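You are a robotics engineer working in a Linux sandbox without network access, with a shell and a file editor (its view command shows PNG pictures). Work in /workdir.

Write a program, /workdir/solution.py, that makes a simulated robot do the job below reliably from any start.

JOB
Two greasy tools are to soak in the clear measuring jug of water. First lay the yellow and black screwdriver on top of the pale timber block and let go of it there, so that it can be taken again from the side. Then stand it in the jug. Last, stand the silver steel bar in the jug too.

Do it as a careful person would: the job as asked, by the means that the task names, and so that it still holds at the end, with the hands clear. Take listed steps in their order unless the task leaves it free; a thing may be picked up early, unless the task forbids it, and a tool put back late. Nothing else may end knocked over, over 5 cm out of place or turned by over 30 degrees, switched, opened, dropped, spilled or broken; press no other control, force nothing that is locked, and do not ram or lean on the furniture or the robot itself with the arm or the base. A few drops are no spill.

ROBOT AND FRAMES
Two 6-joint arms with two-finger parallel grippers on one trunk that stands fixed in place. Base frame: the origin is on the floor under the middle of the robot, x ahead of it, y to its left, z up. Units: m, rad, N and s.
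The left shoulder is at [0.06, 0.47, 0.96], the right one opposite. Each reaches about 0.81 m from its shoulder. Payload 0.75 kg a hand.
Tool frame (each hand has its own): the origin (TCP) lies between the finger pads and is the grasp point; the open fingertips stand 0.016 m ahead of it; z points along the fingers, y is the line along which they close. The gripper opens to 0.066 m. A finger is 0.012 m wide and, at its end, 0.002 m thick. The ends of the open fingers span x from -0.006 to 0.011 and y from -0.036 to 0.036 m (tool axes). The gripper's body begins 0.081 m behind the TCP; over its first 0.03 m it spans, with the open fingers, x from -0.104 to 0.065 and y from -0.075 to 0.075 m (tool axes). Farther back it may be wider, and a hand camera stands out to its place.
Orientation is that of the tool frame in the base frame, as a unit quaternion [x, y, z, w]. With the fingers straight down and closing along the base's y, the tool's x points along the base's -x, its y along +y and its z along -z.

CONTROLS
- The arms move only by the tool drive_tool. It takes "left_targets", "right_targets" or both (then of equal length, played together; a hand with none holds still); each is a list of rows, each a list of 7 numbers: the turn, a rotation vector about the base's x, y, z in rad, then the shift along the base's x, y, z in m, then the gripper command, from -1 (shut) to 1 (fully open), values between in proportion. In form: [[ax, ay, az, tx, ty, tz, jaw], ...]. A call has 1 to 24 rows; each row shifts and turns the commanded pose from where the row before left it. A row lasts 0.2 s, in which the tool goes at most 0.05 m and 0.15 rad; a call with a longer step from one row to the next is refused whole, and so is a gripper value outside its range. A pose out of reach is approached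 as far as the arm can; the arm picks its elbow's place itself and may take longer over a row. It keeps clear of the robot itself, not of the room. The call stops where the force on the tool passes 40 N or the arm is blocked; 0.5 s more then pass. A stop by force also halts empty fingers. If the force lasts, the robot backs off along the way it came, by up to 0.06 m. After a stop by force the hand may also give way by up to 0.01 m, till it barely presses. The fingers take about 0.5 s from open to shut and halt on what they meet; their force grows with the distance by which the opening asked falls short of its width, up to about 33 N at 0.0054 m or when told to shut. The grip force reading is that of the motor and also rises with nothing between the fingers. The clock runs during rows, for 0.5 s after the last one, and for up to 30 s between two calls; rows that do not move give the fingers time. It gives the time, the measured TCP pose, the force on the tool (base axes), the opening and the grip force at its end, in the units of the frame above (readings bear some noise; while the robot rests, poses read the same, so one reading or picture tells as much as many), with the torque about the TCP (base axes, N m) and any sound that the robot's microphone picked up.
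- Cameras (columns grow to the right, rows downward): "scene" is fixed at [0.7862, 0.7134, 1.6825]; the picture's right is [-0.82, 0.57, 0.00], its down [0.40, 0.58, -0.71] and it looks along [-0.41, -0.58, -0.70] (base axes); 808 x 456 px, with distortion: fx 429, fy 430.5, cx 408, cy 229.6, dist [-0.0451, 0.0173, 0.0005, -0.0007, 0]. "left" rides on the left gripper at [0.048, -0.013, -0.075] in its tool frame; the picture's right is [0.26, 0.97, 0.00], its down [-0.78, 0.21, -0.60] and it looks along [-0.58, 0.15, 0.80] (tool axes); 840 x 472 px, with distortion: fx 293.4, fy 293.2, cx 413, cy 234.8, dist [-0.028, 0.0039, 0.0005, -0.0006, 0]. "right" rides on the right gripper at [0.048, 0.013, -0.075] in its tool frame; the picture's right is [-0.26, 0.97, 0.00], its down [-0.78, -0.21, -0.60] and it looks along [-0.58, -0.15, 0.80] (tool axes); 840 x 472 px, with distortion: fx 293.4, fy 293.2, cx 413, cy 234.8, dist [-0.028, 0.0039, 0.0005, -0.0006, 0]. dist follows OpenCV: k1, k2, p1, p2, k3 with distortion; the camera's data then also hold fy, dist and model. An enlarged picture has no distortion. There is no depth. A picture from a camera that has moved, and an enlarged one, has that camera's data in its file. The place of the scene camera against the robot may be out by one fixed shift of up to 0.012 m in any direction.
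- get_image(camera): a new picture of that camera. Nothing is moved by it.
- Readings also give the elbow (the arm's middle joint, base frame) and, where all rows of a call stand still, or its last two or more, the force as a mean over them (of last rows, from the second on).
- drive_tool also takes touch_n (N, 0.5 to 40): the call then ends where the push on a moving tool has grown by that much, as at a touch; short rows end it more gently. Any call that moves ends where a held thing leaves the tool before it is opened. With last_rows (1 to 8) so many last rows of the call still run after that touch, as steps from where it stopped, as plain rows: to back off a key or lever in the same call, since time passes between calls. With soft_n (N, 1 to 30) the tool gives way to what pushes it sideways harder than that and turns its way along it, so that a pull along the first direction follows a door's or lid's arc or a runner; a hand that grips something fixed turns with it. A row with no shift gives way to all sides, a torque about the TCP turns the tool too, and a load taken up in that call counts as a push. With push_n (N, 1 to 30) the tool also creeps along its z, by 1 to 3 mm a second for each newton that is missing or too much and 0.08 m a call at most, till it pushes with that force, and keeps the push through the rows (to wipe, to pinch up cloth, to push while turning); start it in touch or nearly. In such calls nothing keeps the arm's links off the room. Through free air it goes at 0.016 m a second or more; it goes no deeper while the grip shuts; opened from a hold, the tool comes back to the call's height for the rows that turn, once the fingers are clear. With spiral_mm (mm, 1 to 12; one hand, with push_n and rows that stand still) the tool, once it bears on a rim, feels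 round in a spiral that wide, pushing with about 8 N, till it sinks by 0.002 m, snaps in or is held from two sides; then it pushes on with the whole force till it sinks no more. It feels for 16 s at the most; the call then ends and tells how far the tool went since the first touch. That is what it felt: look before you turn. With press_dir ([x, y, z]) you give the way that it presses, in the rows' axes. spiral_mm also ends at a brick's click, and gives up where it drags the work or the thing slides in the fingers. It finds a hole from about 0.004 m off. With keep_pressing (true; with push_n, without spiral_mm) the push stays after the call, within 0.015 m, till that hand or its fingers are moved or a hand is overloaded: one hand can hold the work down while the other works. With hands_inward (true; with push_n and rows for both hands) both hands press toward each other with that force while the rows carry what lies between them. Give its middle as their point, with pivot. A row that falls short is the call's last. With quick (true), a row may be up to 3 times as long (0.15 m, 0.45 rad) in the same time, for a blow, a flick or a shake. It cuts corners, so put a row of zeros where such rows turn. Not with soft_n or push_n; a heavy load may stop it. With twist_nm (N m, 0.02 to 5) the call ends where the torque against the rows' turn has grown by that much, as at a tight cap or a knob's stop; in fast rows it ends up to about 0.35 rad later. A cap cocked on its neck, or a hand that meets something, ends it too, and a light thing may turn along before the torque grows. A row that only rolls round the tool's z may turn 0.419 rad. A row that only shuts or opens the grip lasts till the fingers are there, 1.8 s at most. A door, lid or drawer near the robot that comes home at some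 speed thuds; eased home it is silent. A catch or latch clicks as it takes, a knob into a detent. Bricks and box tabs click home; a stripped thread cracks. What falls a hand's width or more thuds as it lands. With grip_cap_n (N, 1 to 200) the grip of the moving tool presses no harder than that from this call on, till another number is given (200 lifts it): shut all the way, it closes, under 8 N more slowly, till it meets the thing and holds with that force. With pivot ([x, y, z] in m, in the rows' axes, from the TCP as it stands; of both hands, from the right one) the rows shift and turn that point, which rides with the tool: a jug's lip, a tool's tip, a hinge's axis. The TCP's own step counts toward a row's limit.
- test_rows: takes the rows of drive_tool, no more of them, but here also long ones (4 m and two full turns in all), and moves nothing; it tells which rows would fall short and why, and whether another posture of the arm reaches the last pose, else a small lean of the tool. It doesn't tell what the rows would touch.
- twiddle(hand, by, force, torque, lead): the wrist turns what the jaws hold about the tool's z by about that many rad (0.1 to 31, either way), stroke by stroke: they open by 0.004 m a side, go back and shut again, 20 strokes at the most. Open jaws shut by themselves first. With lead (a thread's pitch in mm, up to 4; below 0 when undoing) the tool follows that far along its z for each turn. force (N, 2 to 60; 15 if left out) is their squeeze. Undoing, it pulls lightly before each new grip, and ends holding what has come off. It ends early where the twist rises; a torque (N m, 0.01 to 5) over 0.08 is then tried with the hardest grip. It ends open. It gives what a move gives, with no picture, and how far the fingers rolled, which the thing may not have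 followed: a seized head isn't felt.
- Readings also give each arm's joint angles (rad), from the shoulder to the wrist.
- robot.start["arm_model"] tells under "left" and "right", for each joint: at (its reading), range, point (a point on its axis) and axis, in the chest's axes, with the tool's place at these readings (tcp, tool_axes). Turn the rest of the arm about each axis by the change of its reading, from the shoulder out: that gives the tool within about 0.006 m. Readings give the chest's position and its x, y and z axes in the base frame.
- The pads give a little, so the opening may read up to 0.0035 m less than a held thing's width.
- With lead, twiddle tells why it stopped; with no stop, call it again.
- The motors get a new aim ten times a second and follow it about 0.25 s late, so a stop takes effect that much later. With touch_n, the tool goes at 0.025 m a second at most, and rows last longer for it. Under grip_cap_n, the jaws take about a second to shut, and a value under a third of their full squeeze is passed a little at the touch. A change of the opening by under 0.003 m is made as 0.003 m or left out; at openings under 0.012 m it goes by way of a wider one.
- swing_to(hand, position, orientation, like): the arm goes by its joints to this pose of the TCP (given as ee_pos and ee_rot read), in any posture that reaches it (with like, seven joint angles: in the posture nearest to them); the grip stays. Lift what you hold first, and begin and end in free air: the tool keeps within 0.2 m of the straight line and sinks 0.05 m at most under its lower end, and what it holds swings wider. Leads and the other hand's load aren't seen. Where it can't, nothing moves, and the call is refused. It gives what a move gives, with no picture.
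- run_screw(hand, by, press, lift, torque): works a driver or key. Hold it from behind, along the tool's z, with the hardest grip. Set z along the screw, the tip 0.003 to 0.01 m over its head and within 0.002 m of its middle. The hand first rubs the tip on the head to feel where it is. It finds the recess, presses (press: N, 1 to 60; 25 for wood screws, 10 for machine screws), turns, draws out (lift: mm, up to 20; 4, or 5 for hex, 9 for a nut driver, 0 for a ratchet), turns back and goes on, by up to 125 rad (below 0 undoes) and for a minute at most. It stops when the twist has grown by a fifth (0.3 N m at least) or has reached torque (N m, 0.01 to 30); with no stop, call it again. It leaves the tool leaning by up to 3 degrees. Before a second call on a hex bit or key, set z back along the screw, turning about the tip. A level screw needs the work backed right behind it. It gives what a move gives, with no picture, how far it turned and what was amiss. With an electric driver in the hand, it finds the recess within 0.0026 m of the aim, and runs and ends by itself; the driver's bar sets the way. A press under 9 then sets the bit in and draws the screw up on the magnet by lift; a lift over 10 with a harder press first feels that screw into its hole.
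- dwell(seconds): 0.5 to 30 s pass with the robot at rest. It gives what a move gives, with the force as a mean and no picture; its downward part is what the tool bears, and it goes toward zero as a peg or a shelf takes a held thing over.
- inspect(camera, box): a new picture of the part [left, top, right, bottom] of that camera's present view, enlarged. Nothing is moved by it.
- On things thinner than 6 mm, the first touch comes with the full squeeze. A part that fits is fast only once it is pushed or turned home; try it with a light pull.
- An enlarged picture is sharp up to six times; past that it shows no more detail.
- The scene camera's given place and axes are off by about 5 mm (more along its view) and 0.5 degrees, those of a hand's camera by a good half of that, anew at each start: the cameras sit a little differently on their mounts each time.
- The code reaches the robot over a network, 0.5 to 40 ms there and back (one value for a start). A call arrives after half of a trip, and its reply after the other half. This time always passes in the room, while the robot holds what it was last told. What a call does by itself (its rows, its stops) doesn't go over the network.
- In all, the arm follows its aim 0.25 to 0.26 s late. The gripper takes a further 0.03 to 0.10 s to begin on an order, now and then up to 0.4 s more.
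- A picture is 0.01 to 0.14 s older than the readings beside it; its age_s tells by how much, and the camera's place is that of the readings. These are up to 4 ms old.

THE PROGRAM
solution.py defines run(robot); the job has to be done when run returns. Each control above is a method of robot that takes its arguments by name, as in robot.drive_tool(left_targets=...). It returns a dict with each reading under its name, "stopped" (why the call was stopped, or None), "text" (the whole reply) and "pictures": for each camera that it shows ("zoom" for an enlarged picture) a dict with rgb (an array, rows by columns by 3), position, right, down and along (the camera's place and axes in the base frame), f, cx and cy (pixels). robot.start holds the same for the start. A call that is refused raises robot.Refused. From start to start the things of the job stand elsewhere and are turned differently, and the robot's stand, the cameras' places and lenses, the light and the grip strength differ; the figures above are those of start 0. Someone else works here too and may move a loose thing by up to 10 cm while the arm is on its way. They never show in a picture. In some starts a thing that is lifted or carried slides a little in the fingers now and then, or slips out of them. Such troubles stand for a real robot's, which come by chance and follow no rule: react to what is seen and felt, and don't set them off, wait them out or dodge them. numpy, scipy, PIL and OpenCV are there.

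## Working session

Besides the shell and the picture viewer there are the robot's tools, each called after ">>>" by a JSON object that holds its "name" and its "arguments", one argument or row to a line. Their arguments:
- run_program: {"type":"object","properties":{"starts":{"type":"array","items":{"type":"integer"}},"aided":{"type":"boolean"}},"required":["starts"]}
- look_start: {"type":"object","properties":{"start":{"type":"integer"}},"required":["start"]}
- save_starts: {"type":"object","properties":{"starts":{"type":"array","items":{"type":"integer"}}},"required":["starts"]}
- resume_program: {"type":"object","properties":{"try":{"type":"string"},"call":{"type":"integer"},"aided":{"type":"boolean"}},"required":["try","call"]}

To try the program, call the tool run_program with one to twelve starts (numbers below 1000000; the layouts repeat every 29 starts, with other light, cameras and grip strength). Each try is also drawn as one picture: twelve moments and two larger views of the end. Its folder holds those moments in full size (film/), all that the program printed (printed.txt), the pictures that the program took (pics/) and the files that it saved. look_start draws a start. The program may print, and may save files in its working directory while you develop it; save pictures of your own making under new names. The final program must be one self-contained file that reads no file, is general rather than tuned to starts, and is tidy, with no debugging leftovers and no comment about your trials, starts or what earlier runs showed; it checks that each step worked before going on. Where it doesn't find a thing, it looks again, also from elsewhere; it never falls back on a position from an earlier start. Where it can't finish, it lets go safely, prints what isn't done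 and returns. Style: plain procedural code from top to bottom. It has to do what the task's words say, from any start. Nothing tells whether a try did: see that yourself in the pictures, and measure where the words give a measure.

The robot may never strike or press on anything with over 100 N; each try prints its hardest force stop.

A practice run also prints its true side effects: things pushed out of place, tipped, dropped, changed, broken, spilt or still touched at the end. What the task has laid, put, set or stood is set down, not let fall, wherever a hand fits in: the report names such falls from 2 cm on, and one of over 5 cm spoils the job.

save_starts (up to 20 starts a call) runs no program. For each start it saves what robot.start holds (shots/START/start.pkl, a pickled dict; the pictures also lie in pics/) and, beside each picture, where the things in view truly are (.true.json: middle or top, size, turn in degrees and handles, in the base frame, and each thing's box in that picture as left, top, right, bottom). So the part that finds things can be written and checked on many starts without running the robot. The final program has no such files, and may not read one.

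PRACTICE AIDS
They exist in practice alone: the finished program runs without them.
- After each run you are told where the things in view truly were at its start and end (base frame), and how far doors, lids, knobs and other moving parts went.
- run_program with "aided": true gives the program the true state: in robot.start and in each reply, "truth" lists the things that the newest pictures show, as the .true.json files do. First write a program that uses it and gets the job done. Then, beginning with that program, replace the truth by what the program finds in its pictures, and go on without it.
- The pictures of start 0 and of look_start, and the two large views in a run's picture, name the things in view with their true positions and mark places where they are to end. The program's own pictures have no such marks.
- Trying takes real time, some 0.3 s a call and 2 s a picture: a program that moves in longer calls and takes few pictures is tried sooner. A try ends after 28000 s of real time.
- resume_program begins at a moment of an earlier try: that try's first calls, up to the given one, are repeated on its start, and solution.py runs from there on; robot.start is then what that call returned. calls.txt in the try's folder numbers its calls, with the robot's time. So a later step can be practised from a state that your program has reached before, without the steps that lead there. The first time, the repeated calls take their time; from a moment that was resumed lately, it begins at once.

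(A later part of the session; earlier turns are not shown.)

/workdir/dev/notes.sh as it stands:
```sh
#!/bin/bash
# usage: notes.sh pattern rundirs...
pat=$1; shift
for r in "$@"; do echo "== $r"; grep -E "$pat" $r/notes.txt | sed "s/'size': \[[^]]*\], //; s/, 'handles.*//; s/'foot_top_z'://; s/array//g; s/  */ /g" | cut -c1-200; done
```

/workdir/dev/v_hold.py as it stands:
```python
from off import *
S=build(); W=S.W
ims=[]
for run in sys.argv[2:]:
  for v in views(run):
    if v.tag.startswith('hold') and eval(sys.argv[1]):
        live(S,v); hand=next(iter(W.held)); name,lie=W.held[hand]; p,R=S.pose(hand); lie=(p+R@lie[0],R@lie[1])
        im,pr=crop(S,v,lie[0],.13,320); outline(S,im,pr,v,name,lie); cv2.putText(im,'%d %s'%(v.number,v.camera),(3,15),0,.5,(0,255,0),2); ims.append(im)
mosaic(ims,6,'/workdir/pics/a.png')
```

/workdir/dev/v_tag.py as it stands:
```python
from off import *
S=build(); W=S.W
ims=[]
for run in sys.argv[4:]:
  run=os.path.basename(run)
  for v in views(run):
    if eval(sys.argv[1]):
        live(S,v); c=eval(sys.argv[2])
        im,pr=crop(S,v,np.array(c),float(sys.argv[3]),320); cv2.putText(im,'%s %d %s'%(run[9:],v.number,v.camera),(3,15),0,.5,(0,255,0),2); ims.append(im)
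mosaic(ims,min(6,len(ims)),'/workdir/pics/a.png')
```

>>> {"name": "run_program", "arguments": {
  "starts": [102,103,104,107,108,109,110,115,95,96,98,94]
}}

```text
start 102: the program ran to its end; ended at 410 s after 179 calls; force stops 0; side effects: none; picture: runs/017_start102/film.png
truly, at the start (base frame, m): cross screwdriver middle [0.271, 0.434, 0.875], turned 140.0 degrees; small pale timber block middle [0.307, 0.2, 0.92], turned 169.0 degrees; measuring jug middle [0.434, 0.007, 0.932], turned -19.0 degrees; extension bar middle [0.265, -0.118, 0.869], turned -168.0 degrees; conveyor stop button middle [0.532, 0.328, 0.929], slid to -0.0 (shut 0.0, open 0.004); jog button middle [0.532, 0.286, 0.929], slid to -0.0 (shut 0.0, open 0.004); conveyor start button middle [0.532, 0.37, 0.929], slid to -0.0 (shut 0.0, open 0.004); counter zero button middle [0.532, 0.244, 0.929], slid to -0.0 (shut 0.0, open 0.004); line main switch middle [0.538, 0.192, 0.932], turned to 90.0 degrees (shut 0.0, open 90.0); speed dial middle [0.617, 0.26, 0.933], turned to 50.0 degrees (shut 0.0, open 100.0)
truly, at the end (base frame, m): cross screwdriver middle [0.433, -0.008, 0.96], turned 140.0 degrees; small pale timber block middle [0.307, 0.2, 0.92], turned 169.0 degrees; measuring jug middle [0.434, 0.007, 0.932], turned -19.0 degrees; extension bar middle [0.421, 0.013, 0.928], turned -175.0 degrees; conveyor start button middle [0.532, 0.37, 0.929], slid to -0.0 (shut 0.0, open 0.004); conveyor stop button middle [0.532, 0.328, 0.929], slid to -0.0 (shut 0.0, open 0.004); jog button middle [0.532, 0.286, 0.929], slid to -0.0 (shut 0.0, open 0.004); counter zero button middle [0.532, 0.244, 0.929], slid to -0.0 (shut 0.0, open 0.004)
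truly, parts that move: conveyor stop button slides from 0 (shut) to 4 (open) mm: -0 at the start, -0 to -0 on the way, -0 at the end; jog button slides from 0 (shut) to 4 (open) mm: -0 at the start, -0 to -0 on the way, -0 at the end; conveyor start button slides from 0 (shut) to 4 (open) mm: -0 at the start, -0 to -0 on the way, -0 at the end; counter zero button slides from 0 (shut) to 4 (open) mm: -0 at the start, -0 to -0 on the way, -0 at the end; line main switch turns from 0 (shut) to 90 (open) degrees: 90 at the start, 90 to 90 on the way, 90 at the end; speed dial turns from 0 (shut) to 100 (open) degrees: 50 at the start, 50 to 50 on the way, 50 at the end; conveyor emergency stop slides from 0 (shut) to 8 (open) mm: 0 at the start, 0 to 0 on the way, 0 at the end; loading table right drawer slides from 0 (shut) to 340 (open) mm: 0 at the start, 0 to 0 on the way, 0 at the end

start 103: the program ran to its end; ended at 355 s after 164 calls; force stops 0; side effects: none; picture: runs/017_start103/film.png
truly, at the start (base frame, m): cross screwdriver middle [0.243, 0.448, 0.875], turned -98.0 degrees; small pale timber block middle [0.334, 0.088, 0.92], turned -103.0 degrees; measuring jug middle [0.538, -0.027, 0.932], turned -53.0 degrees; extension bar middle [0.36, -0.272, 0.869], turned -67.0 degrees; conveyor stop button middle [0.532, 0.228, 0.929], slid to -0.0 (shut 0.0, open 0.004); jog button middle [0.532, 0.186, 0.929], slid to -0.0 (shut 0.0, open 0.004); conveyor start button middle [0.532, 0.27, 0.929], slid to -0.0 (shut 0.0, open 0.004); counter zero button middle [0.532, 0.144, 0.929], slid to -0.0 (shut 0.0, open 0.004); line main switch middle [0.538, 0.092, 0.932], turned to 90.0 degrees (shut 0.0, open 90.0); speed dial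 middle [0.617, 0.16, 0.933], turned to 50.0 degrees (shut 0.0, open 100.0); conveyor emergency stop middle [0.63, 0.092, 0.951], slid to 0.0 (shut 0.0, open 0.008)
truly, at the end (base frame, m): cross screwdriver middle [0.519, -0.012, 0.95], turned -14.0 degrees; small pale timber block middle [0.334, 0.088, 0.92], turned -103.0 degrees; measuring jug middle [0.538, -0.027, 0.932], turned -52.0 degrees; extension bar middle [0.562, -0.003, 0.939], turned 0.0 degrees; conveyor start button middle [0.532, 0.27, 0.929], slid to -0.0 (shut 0.0, open 0.004); syringe plunger middle [0.63, 0.572, 0.876], slid to -0.0 (shut 0.0, open 0.066); syringe plunger middle [0.633, 0.603, 0.876], slid to -0.0 (shut 0.0, open 0.066)
truly, parts that move: conveyor stop button slides from 0 (shut) to 4 (open) mm: -0 at the start, -0 to -0 on the way, -0 at the end; jog button slides from 0 (shut) to 4 (open) mm: -0 at the start, -0 to -0 on the way, -0 at the end; conveyor start button slides from 0 (shut) to 4 (open) mm: -0 at the start, -0 to -0 on the way, -0 at the end; counter zero button slides from 0 (shut) to 4 (open) mm: -0 at the start, -0 to -0 on the way, -0 at the end; line main switch turns from 0 (shut) to 90 (open) degrees: 90 at the start, 90 to 90 on the way, 90 at the end; speed dial turns from 0 (shut) to 100 (open) degrees: 50 at the start, 50 to 50 on the way, 50 at the end; conveyor emergency stop slides from 0 (shut) to 8 (open) mm: 0 at the start, 0 to 0 on the way, 0 at the end; syringe plunger slides from 0 (shut) to 66 (open) mm: -0 at the start, -0 to -0 on the way, -0 at the end
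trouble: the bar is no longer where it was

start 104: the program ran to its end; ended at 379 s after 165 calls; force stops 0; side effects: none; picture: runs/017_start104/film.png
truly, at the start (base frame, m): cross screwdriver middle [0.433, 0.217, 0.875], turned -43.0 degrees; small pale timber block middle [0.356, -0.028, 0.92], turned -73.0 degrees; measuring jug middle [0.656, -0.117, 0.932], turned 52.0 degrees; extension bar middle [0.392, -0.293, 0.869], turned 12.0 degrees; conveyor start button middle [0.582, 0.27, 0.929], slid to -0.0 (shut 0.0, open 0.004)
truly, at the end (base frame, m): cross screwdriver middle [0.632, -0.132, 0.951], turned -37.0 degrees; small pale timber block middle [0.356, -0.028, 0.92], turned -73.0 degrees; measuring jug middle [0.656, -0.118, 0.932], turned 52.0 degrees; extension bar middle [0.655, -0.141, 0.926], turned 56.0 degrees; conveyor start button middle [0.582, 0.27, 0.929], slid to -0.0 (shut 0.0, open 0.004)
truly, parts that move: conveyor start button slides from 0 (shut) to 4 (open) mm: -0 at the start, -0 to -0 on the way, -0 at the end; conveyor stop button slides from 0 (shut) to 4 (open) mm: -0 at the start, -0 to -0 on the way, -0 at the end; jog button slides from 0 (shut) to 4 (open) mm: -0 at the start, -0 to -0 on the way, -0 at the end; counter zero button slides from 0 (shut) to 4 (open) mm: -0 at the start, -0 to -0 on the way, -0 at the end; line main switch turns from 0 (shut) to 90 (open) degrees: 90 at the start, 90 to 90 on the way, 90 at the end; speed dial turns from 0 (shut) to 100 (open) degrees: 50 at the start, 50 to 50 on the way, 50 at the end; conveyor emergency stop slides from 0 (shut) to 8 (open) mm: 0 at the start, 0 to 0 on the way, 0 at the end; loading table right drawer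 slides from 0 (shut) to 340 (open) mm: 0 at the start, 0 to 0 on the way, 0 at the end
trouble: the screwdriver slipped out of the fingers

start 107: the program ran to its end; ended at 329 s after 145 calls; force stops 0; side effects: none; picture: runs/017_start107/film.png
truly, at the start (base frame, m): cross screwdriver middle [0.337, 0.388, 0.875], turned 28.0 degrees; small pale timber block middle [0.395, 0.063, 0.92], turned 175.0 degrees; measuring jug middle [0.535, -0.129, 0.932], turned 136.0 degrees; extension bar middle [0.28, -0.275, 0.869], turned -101.0 degrees; conveyor start button middle [0.582, 0.27, 0.929], slid to -0.0 (shut 0.0, open 0.004); conveyor stop button middle [0.582, 0.228, 0.929], slid to -0.0 (shut 0.0, open 0.004)
truly, at the end (base frame, m): cross screwdriver middle [0.542, -0.144, 0.954], turned 7.0 degrees; small pale timber block middle [0.395, 0.063, 0.92], turned 175.0 degrees; measuring jug middle [0.535, -0.129, 0.932], turned 136.0 degrees; extension bar middle [0.573, -0.137, 0.937], turned 171.0 degrees
truly, parts that move: conveyor start button slides from 0 (shut) to 4 (open) mm: -0 at the start, -0 to -0 on the way, -0 at the end; conveyor stop button slides from 0 (shut) to 4 (open) mm: -0 at the start, -0 to -0 on the way, -0 at the end; jog button slides from 0 (shut) to 4 (open) mm: -0 at the start, -0 to -0 on the way, -0 at the end; counter zero button slides from 0 (shut) to 4 (open) mm: -0 at the start, -0 to -0 on the way, -0 at the end; line main switch turns from 0 (shut) to 90 (open) degrees: 90 at the start, 90 to 90 on the way, 90 at the end; speed dial turns from 0 (shut) to 100 (open) degrees: 50 at the start, 50 to 50 on the way, 50 at the end; conveyor emergency stop slides from 0 (shut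) to 8 (open) mm: 0 at the start, 0 to 0 on the way, 0 at the end; loading table right drawer slides from 0 (shut) to 340 (open) mm: 0 at the start, 0 to 0 on the way, 0 at the end

start 108: the program ran to its end; ended at 383 s after 174 calls; force stops 0; side effects: none; picture: runs/017_start108/film.png
truly, at the start (base frame, m): cross screwdriver middle [0.321, 0.347, 0.875], turned 175.0 degrees; small pale timber block middle [0.318, 0.072, 0.92], turned 88.0 degrees; measuring jug middle [0.596, -0.178, 0.932], turned -33.0 degrees; extension bar middle [0.27, -0.285, 0.869], turned -47.0 degrees; counter zero button middle [0.532, 0.144, 0.929], slid to -0.0 (shut 0.0, open 0.004); line main switch middle [0.538, 0.092, 0.932], turned to 90.0 degrees (shut 0.0, open 90.0); jog button middle [0.532, 0.186, 0.929], slid to -0.0 (shut 0.0, open 0.004); conveyor stop button middle [0.532, 0.228, 0.929], slid to -0.0 (shut 0.0, open 0.004); conveyor start button middle [0.532, 0.27, 0.929], slid to -0.0 (shut 0.0, open 0.004); conveyor emergency stop middle [0.63, 0.092, 0.951], slid to 0.0 (shut 0.0, open 0.008); speed dial middle [0.617, 0.16, 0.933], turned to 50.0 degrees (shut 0.0, open 100.0)
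truly, at the end (base frame, m): cross screwdriver middle [0.57, -0.173, 0.951], turned -46.0 degrees; small pale timber block middle [0.318, 0.072, 0.92], turned 88.0 degrees; measuring jug middle [0.596, -0.178, 0.932], turned -33.0 degrees; extension bar middle [0.59, -0.177, 0.928], turned 68.0 degrees; conveyor start button middle [0.532, 0.27, 0.929], slid to -0.0 (shut 0.0, open 0.004); syringe plunger middle [0.63, 0.572, 0.876], slid to -0.0 (shut 0.0, open 0.066); conveyor stop button middle [0.532, 0.228, 0.929], slid to -0.0 (shut 0.0, open 0.004)
truly, parts that move: counter zero button slides from 0 (shut) to 4 (open) mm: -0 at the start, -0 to -0 on the way, -0 at the end; line main switch turns from 0 (shut) to 90 (open) degrees: 90 at the start, 90 to 90 on the way, 90 at the end; jog button slides from 0 (shut) to 4 (open) mm: -0 at the start, -0 to -0 on the way, -0 at the end; conveyor stop button slides from 0 (shut) to 4 (open) mm: -0 at the start, -0 to -0 on the way, -0 at the end; conveyor start button slides from 0 (shut) to 4 (open) mm: -0 at the start, -0 to -0 on the way, -0 at the end; conveyor emergency stop slides from 0 (shut) to 8 (open) mm: 0 at the start, 0 to 0 on the way, 0 at the end; speed dial turns from 0 (shut) to 100 (open) degrees: 50 at the start, 50 to 50 on the way, 50 at the end; syringe plunger slides from 0 (shut) to 66 (open) mm: -0 at the start, -0 to -0 on the way, -0 at the end
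trouble: the screwdriver slipped out of the fingers

start 109: the program ran to its end; ended at 352 s after 160 calls; force stops 0; side effects: none; picture: runs/017_start109/film.png
truly, at the start (base frame, m): cross screwdriver middle [0.414, 0.396, 0.875], turned 79.0 degrees; small pale timber block middle [0.346, 0.089, 0.92], turned 72.0 degrees; measuring jug middle [0.569, -0.042, 0.932], turned -18.0 degrees; extension bar middle [0.297, -0.241, 0.869], turned -122.0 degrees; counter zero button middle [0.532, 0.194, 0.929], slid to -0.0 (shut 0.0, open 0.004); jog button middle [0.532, 0.236, 0.929], slid to -0.0 (shut 0.0, open 0.004); line main switch middle [0.538, 0.142, 0.932], turned to 90.0 degrees (shut 0.0, open 90.0); conveyor stop button middle [0.532, 0.278, 0.929], slid to -0.0 (shut 0.0, open 0.004); conveyor start button middle [0.532, 0.32, 0.929], slid to -0.0 (shut 0.0, open 0.004); speed dial middle [0.617, 0.21, 0.933], turned to 50.0 degrees (shut 0.0, open 100.0); conveyor emergency stop middle [0.63, 0.142, 0.951], slid to 0.0 (shut 0.0, open 0.008)
truly, at the end (base frame, m): cross screwdriver middle [0.544, -0.027, 0.949], turned -10.0 degrees; small pale timber block middle [0.346, 0.089, 0.92], turned 72.0 degrees; measuring jug middle [0.569, -0.042, 0.932], turned -17.0 degrees; extension bar middle [0.57, -0.036, 0.93], turned -92.0 degrees; conveyor start button middle [0.532, 0.32, 0.929], slid to -0.0 (shut 0.0, open 0.004); conveyor stop button middle [0.532, 0.278, 0.929], slid to -0.0 (shut 0.0, open 0.004); jog button middle [0.532, 0.236, 0.929], slid to -0.0 (shut 0.0, open 0.004)
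truly, parts that move: counter zero button slides from 0 (shut) to 4 (open) mm: -0 at the start, -0 to -0 on the way, -0 at the end; jog button slides from 0 (shut) to 4 (open) mm: -0 at the start, -0 to -0 on the way, -0 at the end; line main switch turns from 0 (shut) to 90 (open) degrees: 90 at the start, 90 to 90 on the way, 90 at the end; conveyor stop button slides from 0 (shut) to 4 (open) mm: -0 at the start, -0 to -0 on the way, -0 at the end; conveyor start button slides from 0 (shut) to 4 (open) mm: -0 at the start, -0 to -0 on the way, -0 at the end; speed dial turns from 0 (shut) to 100 (open) degrees: 50 at the start, 50 to 50 on the way, 50 at the end; conveyor emergency stop slides from 0 (shut) to 8 (open) mm: 0 at the start, 0 to 0 on the way, 0 at the end; syringe plunger slides from 0 (shut) to 66 (open) mm: -0 at the start, -0 to -0 on the way, -0 at the end
trouble: the screwdriver is no longer where it was

start 110: the program ran to its end; ended at 382 s after 163 calls; force stops 0; side effects: none; picture: runs/017_start110/film.png
truly, at the start (base frame, m): cross screwdriver middle [0.302, 0.414, 0.875], turned -146.0 degrees; small pale timber block middle [0.302, -0.03, 0.92], turned 96.0 degrees; measuring jug middle [0.58, -0.052, 0.932], turned -69.0 degrees; extension bar middle [0.302, -0.204, 0.869], turned 12.0 degrees; conveyor start button middle [0.532, 0.27, 0.929], slid to -0.0 (shut 0.0, open 0.004); conveyor stop button middle [0.532, 0.228, 0.929], slid to -0.0 (shut 0.0, open 0.004); jog button middle [0.532, 0.186, 0.929], slid to -0.0 (shut 0.0, open 0.004); syringe plunger middle [0.63, 0.572, 0.876], slid to -0.0 (shut 0.0, open 0.066)
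truly, at the end (base frame, m): cross screwdriver middle [0.55, -0.028, 0.959], turned -13.0 degrees; small pale timber block middle [0.302, -0.03, 0.92], turned 96.0 degrees; measuring jug middle [0.58, -0.052, 0.932], turned -68.0 degrees; extension bar middle [0.572, -0.073, 0.938], turned 68.0 degrees; conveyor start button middle [0.532, 0.27, 0.929], slid to -0.0 (shut 0.0, open 0.004); syringe plunger middle [0.63, 0.572, 0.876], slid to -0.0 (shut 0.0, open 0.066); syringe plunger middle [0.633, 0.603, 0.876], slid to -0.0 (shut 0.0, open 0.066); conveyor stop button middle [0.532, 0.228, 0.929], slid to -0.0 (shut 0.0, open 0.004); syringe middle [0.651, 0.571, 0.875], turned -98.0 degrees; syringe plunger middle [0.636, 0.631, 0.876], slid to -0.0 (shut 0.0, open 0.066)
truly, parts that move: conveyor start button slides from 0 (shut) to 4 (open) mm: -0 at the start, -0 to -0 on the way, -0 at the end; conveyor stop button slides from 0 (shut) to 4 (open) mm: -0 at the start, -0 to -0 on the way, -0 at the end; jog button slides from 0 (shut) to 4 (open) mm: -0 at the start, -0 to -0 on the way, -0 at the end; syringe plunger slides from 0 (shut) to 66 (open) mm: -0 at the start, -0 to -0 on the way, -0 at the end; counter zero button slides from 0 (shut) to 4 (open) mm: -0 at the start, -0 to -0 on the way, -0 at the end; line main switch turns from 0 (shut) to 90 (open) degrees: 90 at the start, 90 to 90 on the way, 90 at the end; speed dial turns from 0 (shut) to 100 (open) degrees: 50 at the start, 50 to 50 on the way, 50 at the end; conveyor emergency stop slides from 0 (shut) to 8 (open) mm: 0 at the start, 0 to 0 on the way, 0 at the end

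start 115: the program ran to its end; ended at 342 s after 144 calls; force stops 0; side effects: none; picture: runs/017_start115/film.png
truly, at the start (base frame, m): cross screwdriver middle [0.409, 0.321, 0.875], turned 40.0 degrees; small pale timber block middle [0.34, 0.142, 0.92], turned 2.0 degrees; measuring jug middle [0.559, -0.112, 0.932], turned -53.0 degrees; extension bar middle [0.331, -0.176, 0.869], turned 145.0 degrees; conveyor start button middle [0.532, 0.27, 0.929], slid to -0.0 (shut 0.0, open 0.004); conveyor stop button middle [0.532, 0.228, 0.929], slid to -0.0 (shut 0.0, open 0.004); jog button middle [0.532, 0.186, 0.929], slid to -0.0 (shut 0.0, open 0.004); syringe plunger middle [0.63, 0.572, 0.876], slid to -0.0 (shut 0.0, open 0.066)
truly, at the end (base frame, m): cross screwdriver middle [0.545, -0.107, 0.954], turned 2.0 degrees; small pale timber block middle [0.34, 0.142, 0.92], turned 2.0 degrees; measuring jug middle [0.559, -0.112, 0.932], turned -53.0 degrees; extension bar middle [0.578, -0.096, 0.938], turned 151.0 degrees; conveyor start button middle [0.532, 0.27, 0.929], slid to -0.0 (shut 0.0, open 0.004); syringe plunger middle [0.63, 0.572, 0.876], slid to -0.0 (shut 0.0, open 0.066); syringe plunger middle [0.633, 0.603, 0.876], slid to -0.0 (shut 0.0, open 0.066)
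truly, parts that move: conveyor start button slides from 0 (shut) to 4 (open) mm: -0 at the start, -0 to -0 on the way, -0 at the end; conveyor stop button slides from 0 (shut) to 4 (open) mm: -0 at the start, -0 to -0 on the way, -0 at the end; jog button slides from 0 (shut) to 4 (open) mm: -0 at the start, -0 to -0 on the way, -0 at the end; syringe plunger slides from 0 (shut) to 66 (open) mm: -0 at the start, -0 to -0 on the way, -0 at the end; counter zero button slides from 0 (shut) to 4 (open) mm: -0 at the start, -0 to -0 on the way, -0 at the end; speed dial turns from 0 (shut) to 100 (open) degrees: 50 at the start, 50 to 50 on the way, 50 at the end; line main switch turns from 0 (shut) to 90 (open) degrees: 90 at the start, 90 to 90 on the way, 90 at the end; conveyor emergency stop slides from 0 (shut) to 8 (open) mm: 0 at the start, 0 to 0 on the way, 0 at the end

start 95: the program ran to its end; ended at 350 s after 156 calls; force stops 0; side effects: none; picture: runs/017_start95/film.png
truly, at the start (base frame, m): cross screwdriver middle [0.524, 0.447, 0.875], turned -59.0 degrees; small pale timber block middle [0.297, 0.105, 0.92], turned 92.0 degrees; measuring jug middle [0.531, -0.017, 0.932], turned -72.0 degrees; extension bar middle [0.307, -0.15, 0.869], turned 126.0 degrees; jog button middle [0.582, 0.236, 0.929], slid to -0.0 (shut 0.0, open 0.004); counter zero button middle [0.582, 0.194, 0.929], slid to -0.0 (shut 0.0, open 0.004); conveyor stop button middle [0.582, 0.278, 0.929], slid to -0.0 (shut 0.0, open 0.004); line main switch middle [0.588, 0.142, 0.932], turned to 90.0 degrees (shut 0.0, open 90.0); conveyor start button middle [0.582, 0.32, 0.929], slid to -0.0 (shut 0.0, open 0.004)
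truly, at the end (base frame, m): cross screwdriver middle [0.503, 0.018, 0.963], turned -37.0 degrees; small pale timber block middle [0.297, 0.105, 0.92], turned 92.0 degrees; measuring jug middle [0.531, -0.017, 0.932], turned -72.0 degrees; extension bar middle [0.547, 0.012, 0.938], turned -132.0 degrees; conveyor start button middle [0.582, 0.32, 0.929], slid to -0.0 (shut 0.0, open 0.004); conveyor stop button middle [0.582, 0.278, 0.929], slid to -0.0 (shut 0.0, open 0.004)
truly, parts that move: jog button slides from 0 (shut) to 4 (open) mm: -0 at the start, -0 to -0 on the way, -0 at the end; counter zero button slides from 0 (shut) to 4 (open) mm: -0 at the start, -0 to -0 on the way, -0 at the end; conveyor stop button slides from 0 (shut) to 4 (open) mm: -0 at the start, -0 to -0 on the way, -0 at the end; line main switch turns from 0 (shut) to 90 (open) degrees: 90 at the start, 90 to 90 on the way, 90 at the end; conveyor start button slides from 0 (shut) to 4 (open) mm: -0 at the start, -0 to -0 on the way, -0 at the end; speed dial turns from 0 (shut) to 100 (open) degrees: 50 at the start, 50 to 50 on the way, 50 at the end; conveyor emergency stop slides from 0 (shut) to 8 (open) mm: 0 at the start, 0 to 0 on the way, 0 at the end; loading table right drawer slides from 0 (shut) to 340 (open) mm: 0 at the start, 0 to 0 on the way, 0 at the end

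start 96: the program ran to its end; ended at 415 s after 194 calls; force stops 0; side effects: none; picture: runs/017_start96/film.png
truly, at the start (base frame, m): cross screwdriver middle [0.33, 0.314, 0.875], turned 73.0 degrees; small pale timber block middle [0.263, -0.022, 0.92], turned -93.0 degrees; measuring jug middle [0.441, -0.048, 0.932], turned 92.0 degrees; extension bar middle [0.414, -0.328, 0.869], turned -53.0 degrees; counter zero button middle [0.532, 0.094, 0.929], slid to -0.0 (shut 0.0, open 0.004); jog button middle [0.532, 0.136, 0.929], slid to -0.0 (shut 0.0, open 0.004); conveyor stop button middle [0.532, 0.178, 0.929], slid to -0.0 (shut 0.0, open 0.004); line main switch middle [0.538, 0.042, 0.932], turned to 90.0 degrees (shut 0.0, open 90.0); conveyor start button middle [0.532, 0.22, 0.929], slid to -0.0 (shut 0.0, open 0.004); speed dial middle [0.617, 0.11, 0.933], turned to 50.0 degrees (shut 0.0, open 100.0); conveyor emergency stop middle [0.63, 0.042, 0.951], slid to 0.0 (shut 0.0, open 0.008)
truly, at the end (base frame, m): cross screwdriver middle [0.439, -0.038, 0.964], turned -83.0 degrees; small pale timber block middle [0.263, -0.022, 0.92], turned -93.0 degrees; measuring jug middle [0.441, -0.048, 0.932], turned 92.0 degrees; extension bar middle [0.473, -0.054, 0.939], turned -139.0 degrees; syringe plunger middle [0.63, 0.522, 0.876], slid to -0.0 (shut 0.0, open 0.066); syringe plunger middle [0.633, 0.553, 0.876], slid to -0.0 (shut 0.0, open 0.066)
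truly, parts that move: counter zero button slides from 0 (shut) to 4 (open) mm: -0 at the start, -0 to -0 on the way, -0 at the end; jog button slides from 0 (shut) to 4 (open) mm: -0 at the start, -0 to -0 on the way, -0 at the end; conveyor stop button slides from 0 (shut) to 4 (open) mm: -0 at the start, -0 to -0 on the way, -0 at the end; line main switch turns from 0 (shut) to 90 (open) degrees: 90 at the start, 90 to 90 on the way, 90 at the end; conveyor start button slides from 0 (shut) to 4 (open) mm: -0 at the start, -0 to -0 on the way, -0 at the end; speed dial turns from 0 (shut) to 100 (open) degrees: 50 at the start, 50 to 50 on the way, 50 at the end; conveyor emergency stop slides from 0 (shut) to 8 (open) mm: 0 at the start, 0 to 0 on the way, 0 at the end; syringe plunger slides from 0 (shut) to 66 (open) mm: -0 at the start, -0 to -0 on the way, -0 at the end
trouble: the screwdriver is no longer where it was
trouble: the screwdriver slipped out of the fingers
trouble: the bar slipped out of the fingers

start 98: the program ran to its end; ended at 347 s after 157 calls; force stops 0; side effects: none; picture: runs/017_start98/film.png
truly, at the start (base frame, m): cross screwdriver middle [0.37, 0.417, 0.875], turned -113.0 degrees; small pale timber block middle [0.31, 0.194, 0.92], turned -21.0 degrees; measuring jug middle [0.495, -0.029, 0.932], turned -155.0 degrees; extension bar middle [0.35, -0.254, 0.869], turned -27.0 degrees; counter zero button middle [0.532, 0.194, 0.929], slid to -0.0 (shut 0.0, open 0.004); jog button middle [0.532, 0.236, 0.929], slid to -0.0 (shut 0.0, open 0.004); conveyor stop button middle [0.532, 0.278, 0.929], slid to -0.0 (shut 0.0, open 0.004); line main switch middle [0.538, 0.142, 0.932], turned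 to 90.0 degrees (shut 0.0, open 90.0); conveyor start button middle [0.532, 0.32, 0.929], slid to -0.0 (shut 0.0, open 0.004); speed dial middle [0.617, 0.21, 0.933], turned to 50.0 degrees (shut 0.0, open 100.0); conveyor emergency stop middle [0.63, 0.142, 0.951], slid to 0.0 (shut 0.0, open 0.008)
truly, at the end (base frame, m): cross screwdriver middle [0.503, -0.032, 0.952], turned 90.0 degrees; small pale timber block middle [0.31, 0.194, 0.92], turned -22.0 degrees; measuring jug middle [0.495, -0.029, 0.932], turned -155.0 degrees; extension bar middle [0.526, 0.004, 0.939], turned -92.0 degrees; conveyor start button middle [0.532, 0.32, 0.929], slid to -0.0 (shut 0.0, open 0.004); conveyor stop button middle [0.532, 0.278, 0.929], slid to -0.0 (shut 0.0, open 0.004); jog button middle [0.532, 0.236, 0.929], slid to -0.0 (shut 0.0, open 0.004); syringe plunger middle [0.63, 0.622, 0.876], slid to -0.0 (shut 0.0, open 0.066)
truly, parts that move: counter zero button slides from 0 (shut) to 4 (open) mm: -0 at the start, -0 to -0 on the way, -0 at the end; jog button slides from 0 (shut) to 4 (open) mm: -0 at the start, -0 to -0 on the way, -0 at the end; conveyor stop button slides from 0 (shut) to 4 (open) mm: -0 at the start, -0 to -0 on the way, -0 at the end; line main switch turns from 0 (shut) to 90 (open) degrees: 90 at the start, 90 to 90 on the way, 90 at the end; conveyor start button slides from 0 (shut) to 4 (open) mm: -0 at the start, -0 to -0 on the way, -0 at the end; speed dial turns from 0 (shut) to 100 (open) degrees: 50 at the start, 50 to 50 on the way, 50 at the end; conveyor emergency stop slides from 0 (shut) to 8 (open) mm: 0 at the start, 0 to 0 on the way, 0 at the end; syringe plunger slides from 0 (shut) to 66 (open) mm: -0 at the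 start, -0 to -0 on the way, -0 at the end
trouble: the bar is no longer where it was

start 94: the program ran to its end; ended at 377 s after 161 calls; force stops 0; side effects: none; picture: runs/017_start94/film.png
truly, at the start (base frame, m): cross screwdriver middle [0.426, 0.346, 0.875], turned 112.0 degrees; small pale timber block middle [0.302, 0.102, 0.92], turned 6.0 degrees; measuring jug middle [0.407, -0.137, 0.932], turned -59.0 degrees; extension bar middle [0.308, -0.294, 0.869], turned -6.0 degrees; jog button middle [0.532, 0.136, 0.929], slid to -0.0 (shut 0.0, open 0.004); counter zero button middle [0.532, 0.094, 0.929], slid to -0.0 (shut 0.0, open 0.004); conveyor stop button middle [0.532, 0.178, 0.929], slid to -0.0 (shut 0.0, open 0.004); line main switch middle [0.538, 0.042, 0.932], turned to 90.0 degrees (shut 0.0, open 90.0); conveyor start button middle [0.532, 0.22, 0.929], slid to -0.0 (shut 0.0, open 0.004); speed dial middle [0.617, 0.11, 0.933], turned to 50.0 degrees (shut 0.0, open 100.0); conveyor emergency stop middle [0.63, 0.042, 0.951], slid to 0.0 (shut 0.0, open 0.008)
truly, at the end (base frame, m): cross screwdriver middle [0.403, -0.103, 0.961], turned -94.0 degrees; small pale timber block middle [0.302, 0.102, 0.92], turned 6.0 degrees; measuring jug middle [0.407, -0.137, 0.932], turned -59.0 degrees; extension bar middle [0.412, -0.147, 0.937], turned 175.0 degrees
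truly, parts that move: jog button slides from 0 (shut) to 4 (open) mm: -0 at the start, -0 to -0 on the way, -0 at the end; counter zero button slides from 0 (shut) to 4 (open) mm: -0 at the start, -0 to -0 on the way, -0 at the end; conveyor stop button slides from 0 (shut) to 4 (open) mm: -0 at the start, -0 to -0 on the way, -0 at the end; line main switch turns from 0 (shut) to 90 (open) degrees: 90 at the start, 90 to 90 on the way, 90 at the end; conveyor start button slides from 0 (shut) to 4 (open) mm: -0 at the start, -0 to -0 on the way, -0 at the end; speed dial turns from 0 (shut) to 100 (open) degrees: 50 at the start, 50 to 50 on the way, 50 at the end; conveyor emergency stop slides from 0 (shut) to 8 (open) mm: 0 at the start, 0 to 0 on the way, 0 at the end; syringe plunger slides from 0 (shut) to 66 (open) mm: -0 at the start, -0 to -0 on the way, -0 at the end
trouble: the screwdriver is no longer where it was
```

```bash
cd /workdir && mkdir -p keep && cp -r src keep/src_017 && rm -f pics/a.png && cd dev && python v_tag.py 'v.tag in ("standing bar",) and v.camera=="scene" or v.tag=="release bar" and W.held and S.pose("right")[0][2]>.95' 'S.spot(W.jug,.97)' .12 ../runs/017_*; cd ..; dev/notes.sh 'STOP|TROUBLE|refused|hold -?([7-9]|[0-9][0-9]) |hold -?[0-9] -?[1-9]|pregrasp scene' runs/017_* | sed -E 's/(score [0-9.-]+) .*/\1/; s/screwdriver/sd/; s/; the comm.*//' | cut -c1-100 | tr '\n' '|' | sed 's/== /\n/g'
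```

```text
runs/017_start102|
runs/017_start103| 122.7 hold -7 0 sd #24 score 0.72| 258.2 pregrasp scene bar #51 score 0.11| 258.2 TROUBLE the bar is no longer where it was|
runs/017_start104| 110.9 STOP left stopped in row 8 (left hand): the held thing left the tool| 112.4 TROUBLE the sd slipped out of the fingers|
runs/017_start107|
runs/017_start108| 107.3 STOP left stopped in row 10 (left hand): the held thing left the tool| 108.8 TROUBLE the sd slipped out of the fingers| 200.6 pregrasp scene sd #39 score 0.45|
runs/017_start109| 83.6 pregrasp scene sd #18 score 0.12| 83.6 TROUBLE the sd is no longer where it was|
runs/017_start110| 296.5 hold 99 0 bar #52 score 0.15| 321.7 hold -87 0 bar #57 score 0.65|
runs/017_start115|
runs/017_start94| 169.5 pregrasp scene sd #31 score 0.27| 169.5 TROUBLE the sd is no longer where it was|
runs/017_start95| 131.8 hold -33 0 sd #24 score 0.49|
runs/017_start96| 87.0 pregrasp scene sd #18 score 0.17| 87.0 TROUBLE the sd is no longer where it was| 189.2 STOP right stopped in row 7 (right hand): the held thing left the tool| 190.7 TROUBLE the sd slipped out of the fingers| 313.1 STOP right stopped in row 10 (right hand): the held thing left the tool| 314.6 TROUBLE the bar slipped out of the fingers|
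runs/017_start98| 252.0 pregrasp scene bar #47 score 0.14| 252.0 TROUBLE the bar is no longer where it was|Traceback (most recent call last):
  File "/workdir/dev/v_tag.py", line 7, in <module>
    if eval(sys.argv[1]):
       ~~~~^^^^^^^^^^^^^
  File "<string>", line 1, in <module>
AttributeError: 'types.SimpleNamespace' object has no attribute 'held'
```

View /workdir/pics/a.png

```text
The path /workdir/pics/a.png does not exist. Please provide a valid path.
```

```bash
cd /workdir/dev && python v_tag.py 'v.tag=="standing bar" and v.camera=="scene" or v.tag=="release bar" and v.state["reading"]["right_ee_pos"][2]>.95' 'S.spot(W.jug,.97)' .12 ../runs/017_*
```

```text
(no output)
```

View /workdir/pics/a.png

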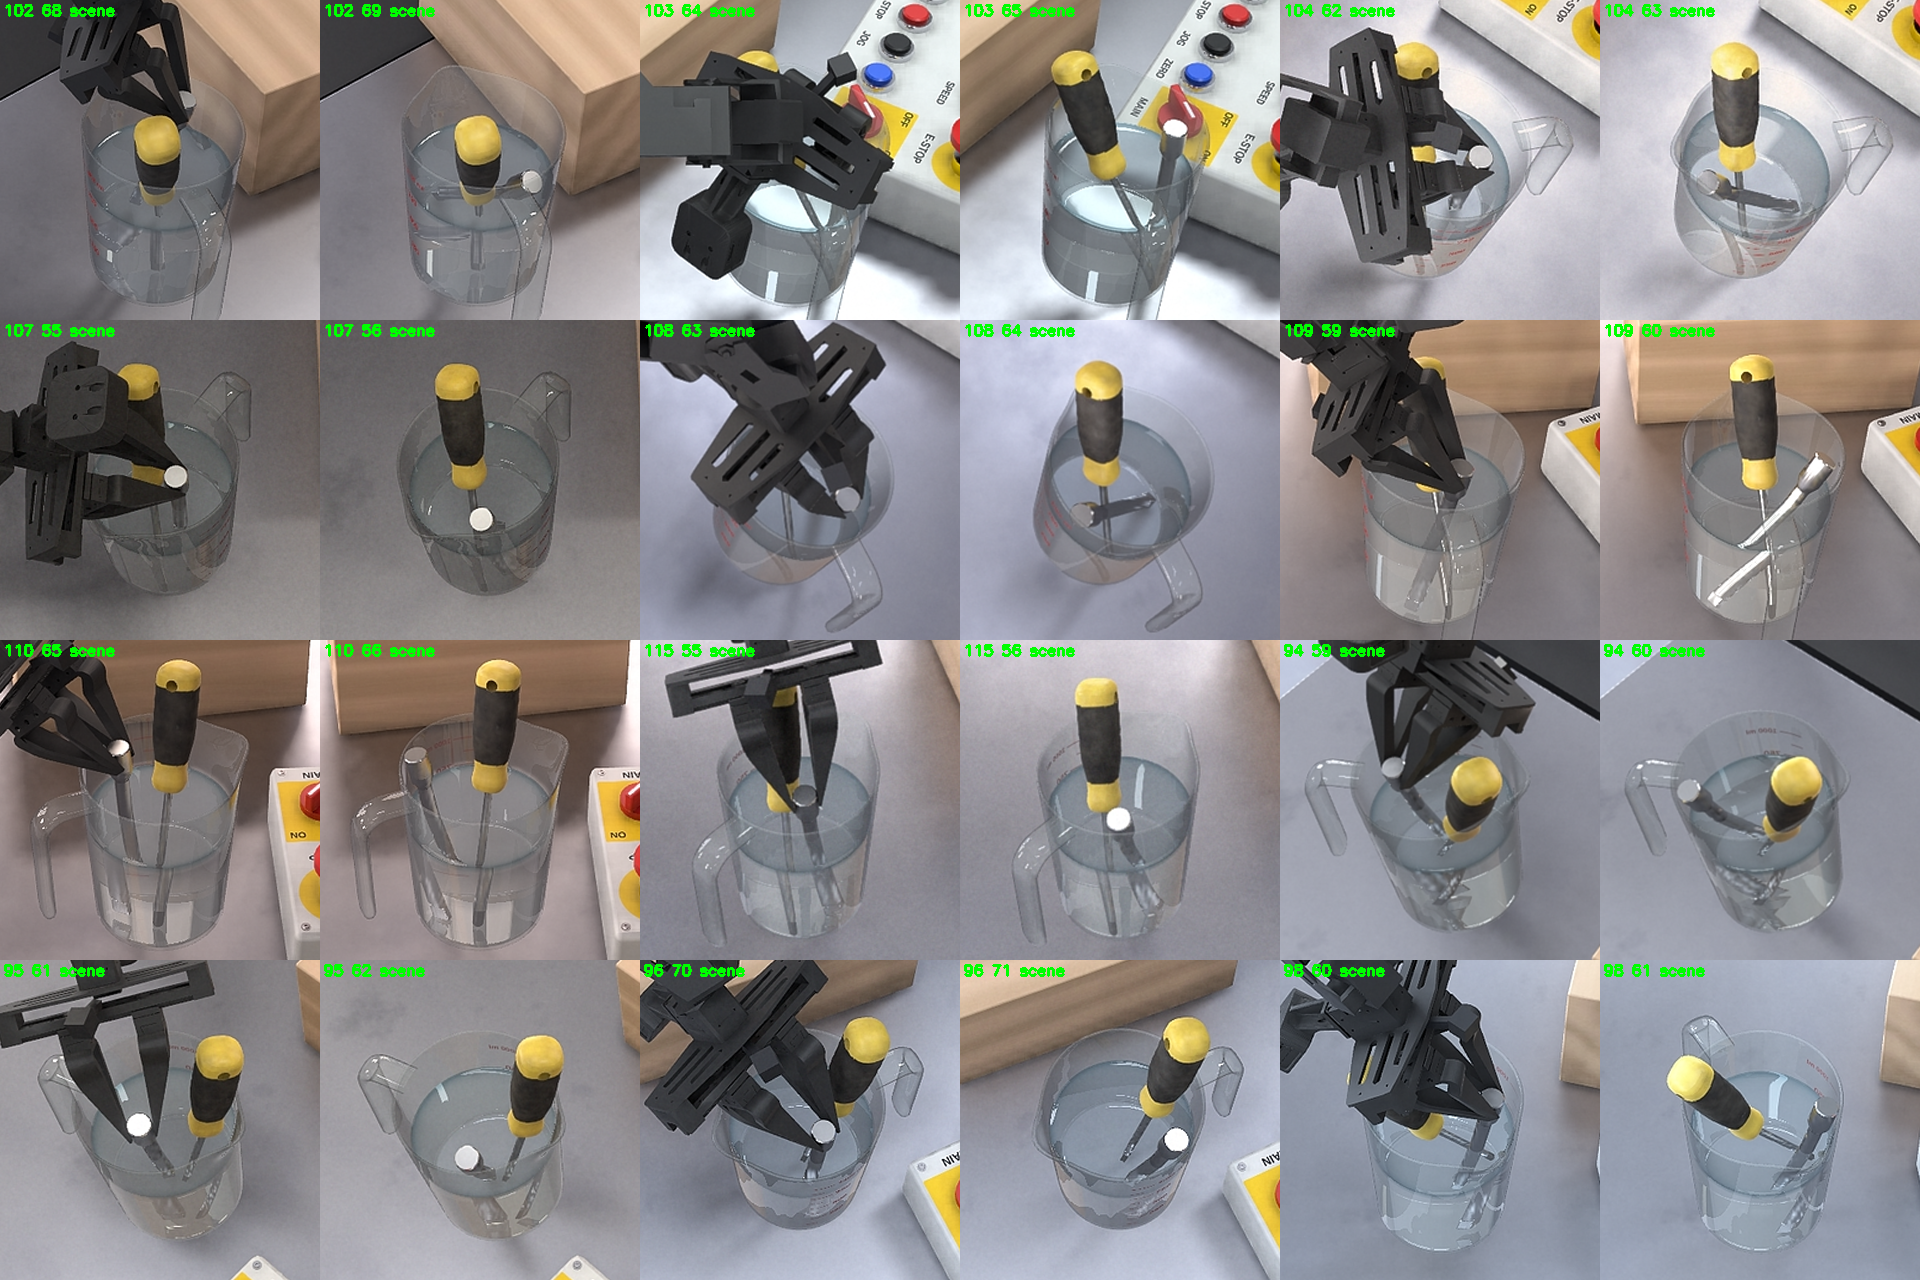

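```bash
cd /workdir/dev && rm -f ../pics/a.png; python v_hold.py '(run[-3:]=="110" and v.number in (50,51,52,55,56,57)) or (run[-2:]=="95" and 22<=v.number<=29)' 017_start110 017_start95; cd ..; dev/notes.sh 'view (50|51|52|55|56|57) ' runs/017_start110;  dev/notes.sh 'view 2[2-9] ' runs/017_start95; dev/notes.sh 'close s|pregrasp.* s' runs/017_start94 | cut -c1-100
```

```text
== runs/017_start110
 296.5 view 50 best 0.44 at 10 -40; as was 0.18
 296.5 view 51 best 0.65 at 99 0; as was 0.11
 296.5 view 52 best 0.45 at 14 64; as was 0.05
 321.7 view 55 best 0.56 at -88 0; as was 0.14
 321.7 view 56 best 0.83 at -86 0; as was 0.02
 321.7 view 57 best 0.38 at 0 32; as was 0.28
== runs/017_start95
 131.8 view 22 best 0.57 at -33 0; as was 0.28
 131.8 view 23 best 0.66 at -29 0; as was 0.43
 131.8 view 24 best 0.69 at -21 0; as was 0.54
 149.5 view 27 best 0.70 at 0 0; as was 0.70
 149.5 view 28 best 0.76 at 4 0; as was 0.76
 149.5 view 29 best 0.74 at 4 0; as was 0.74
== runs/017_start94
 81.3 close screwdriver #16 score 0.96 [0.428 0.346 0.875] [-0.358 0.934 -0. ]
 86.8 pregrasp screwdriver #17 score 0.83 [0.428 0.346 0.875] [-0.358 0.934 -0. ]
 88.6 pregrasp screwdriver #18 score 0.80 [0.428 0.346 0.875] [-0.358 0.934 -0. ]
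 151.8 close screwdriver #29 score 0.93 [0.299 0.101 0.995] [ 0.962 0.272 -0. ]
 169.5 pregrasp screwdriver #30 score 0.16 [0.299 0.101 0.995] [ 0.962 0.272 -0. ]
 169.5 pregrasp scene screwdriver #31 score 0.27 [0.299 0.101 0.995] [ 0.962 0.272 -0. ]
 187.8 close screwdriver #33 score 0.93 [0.269 0.097 0.995] [ 0.964 0.264 -0. ]
 207.6 pregrasp screwdriver #34 score 0.80 [0.269 0.097 0.995] [ 0.964 0.264 -0. ]
 209.3 pregrasp screwdriver #35 score 0.78 [0.269 0.097 0.995] [ 0.964 0.264 -0. ]
 295.3 pregrasp bar #49 score 0.64 [ 0.305 -0.293 0.868] [ 0.996 -0.09 -0. ]
 298.9 pregrasp bar #50 score 0.65 [ 0.305 -0.293 0.868] [ 0.996 -0.09 -0. ]
```

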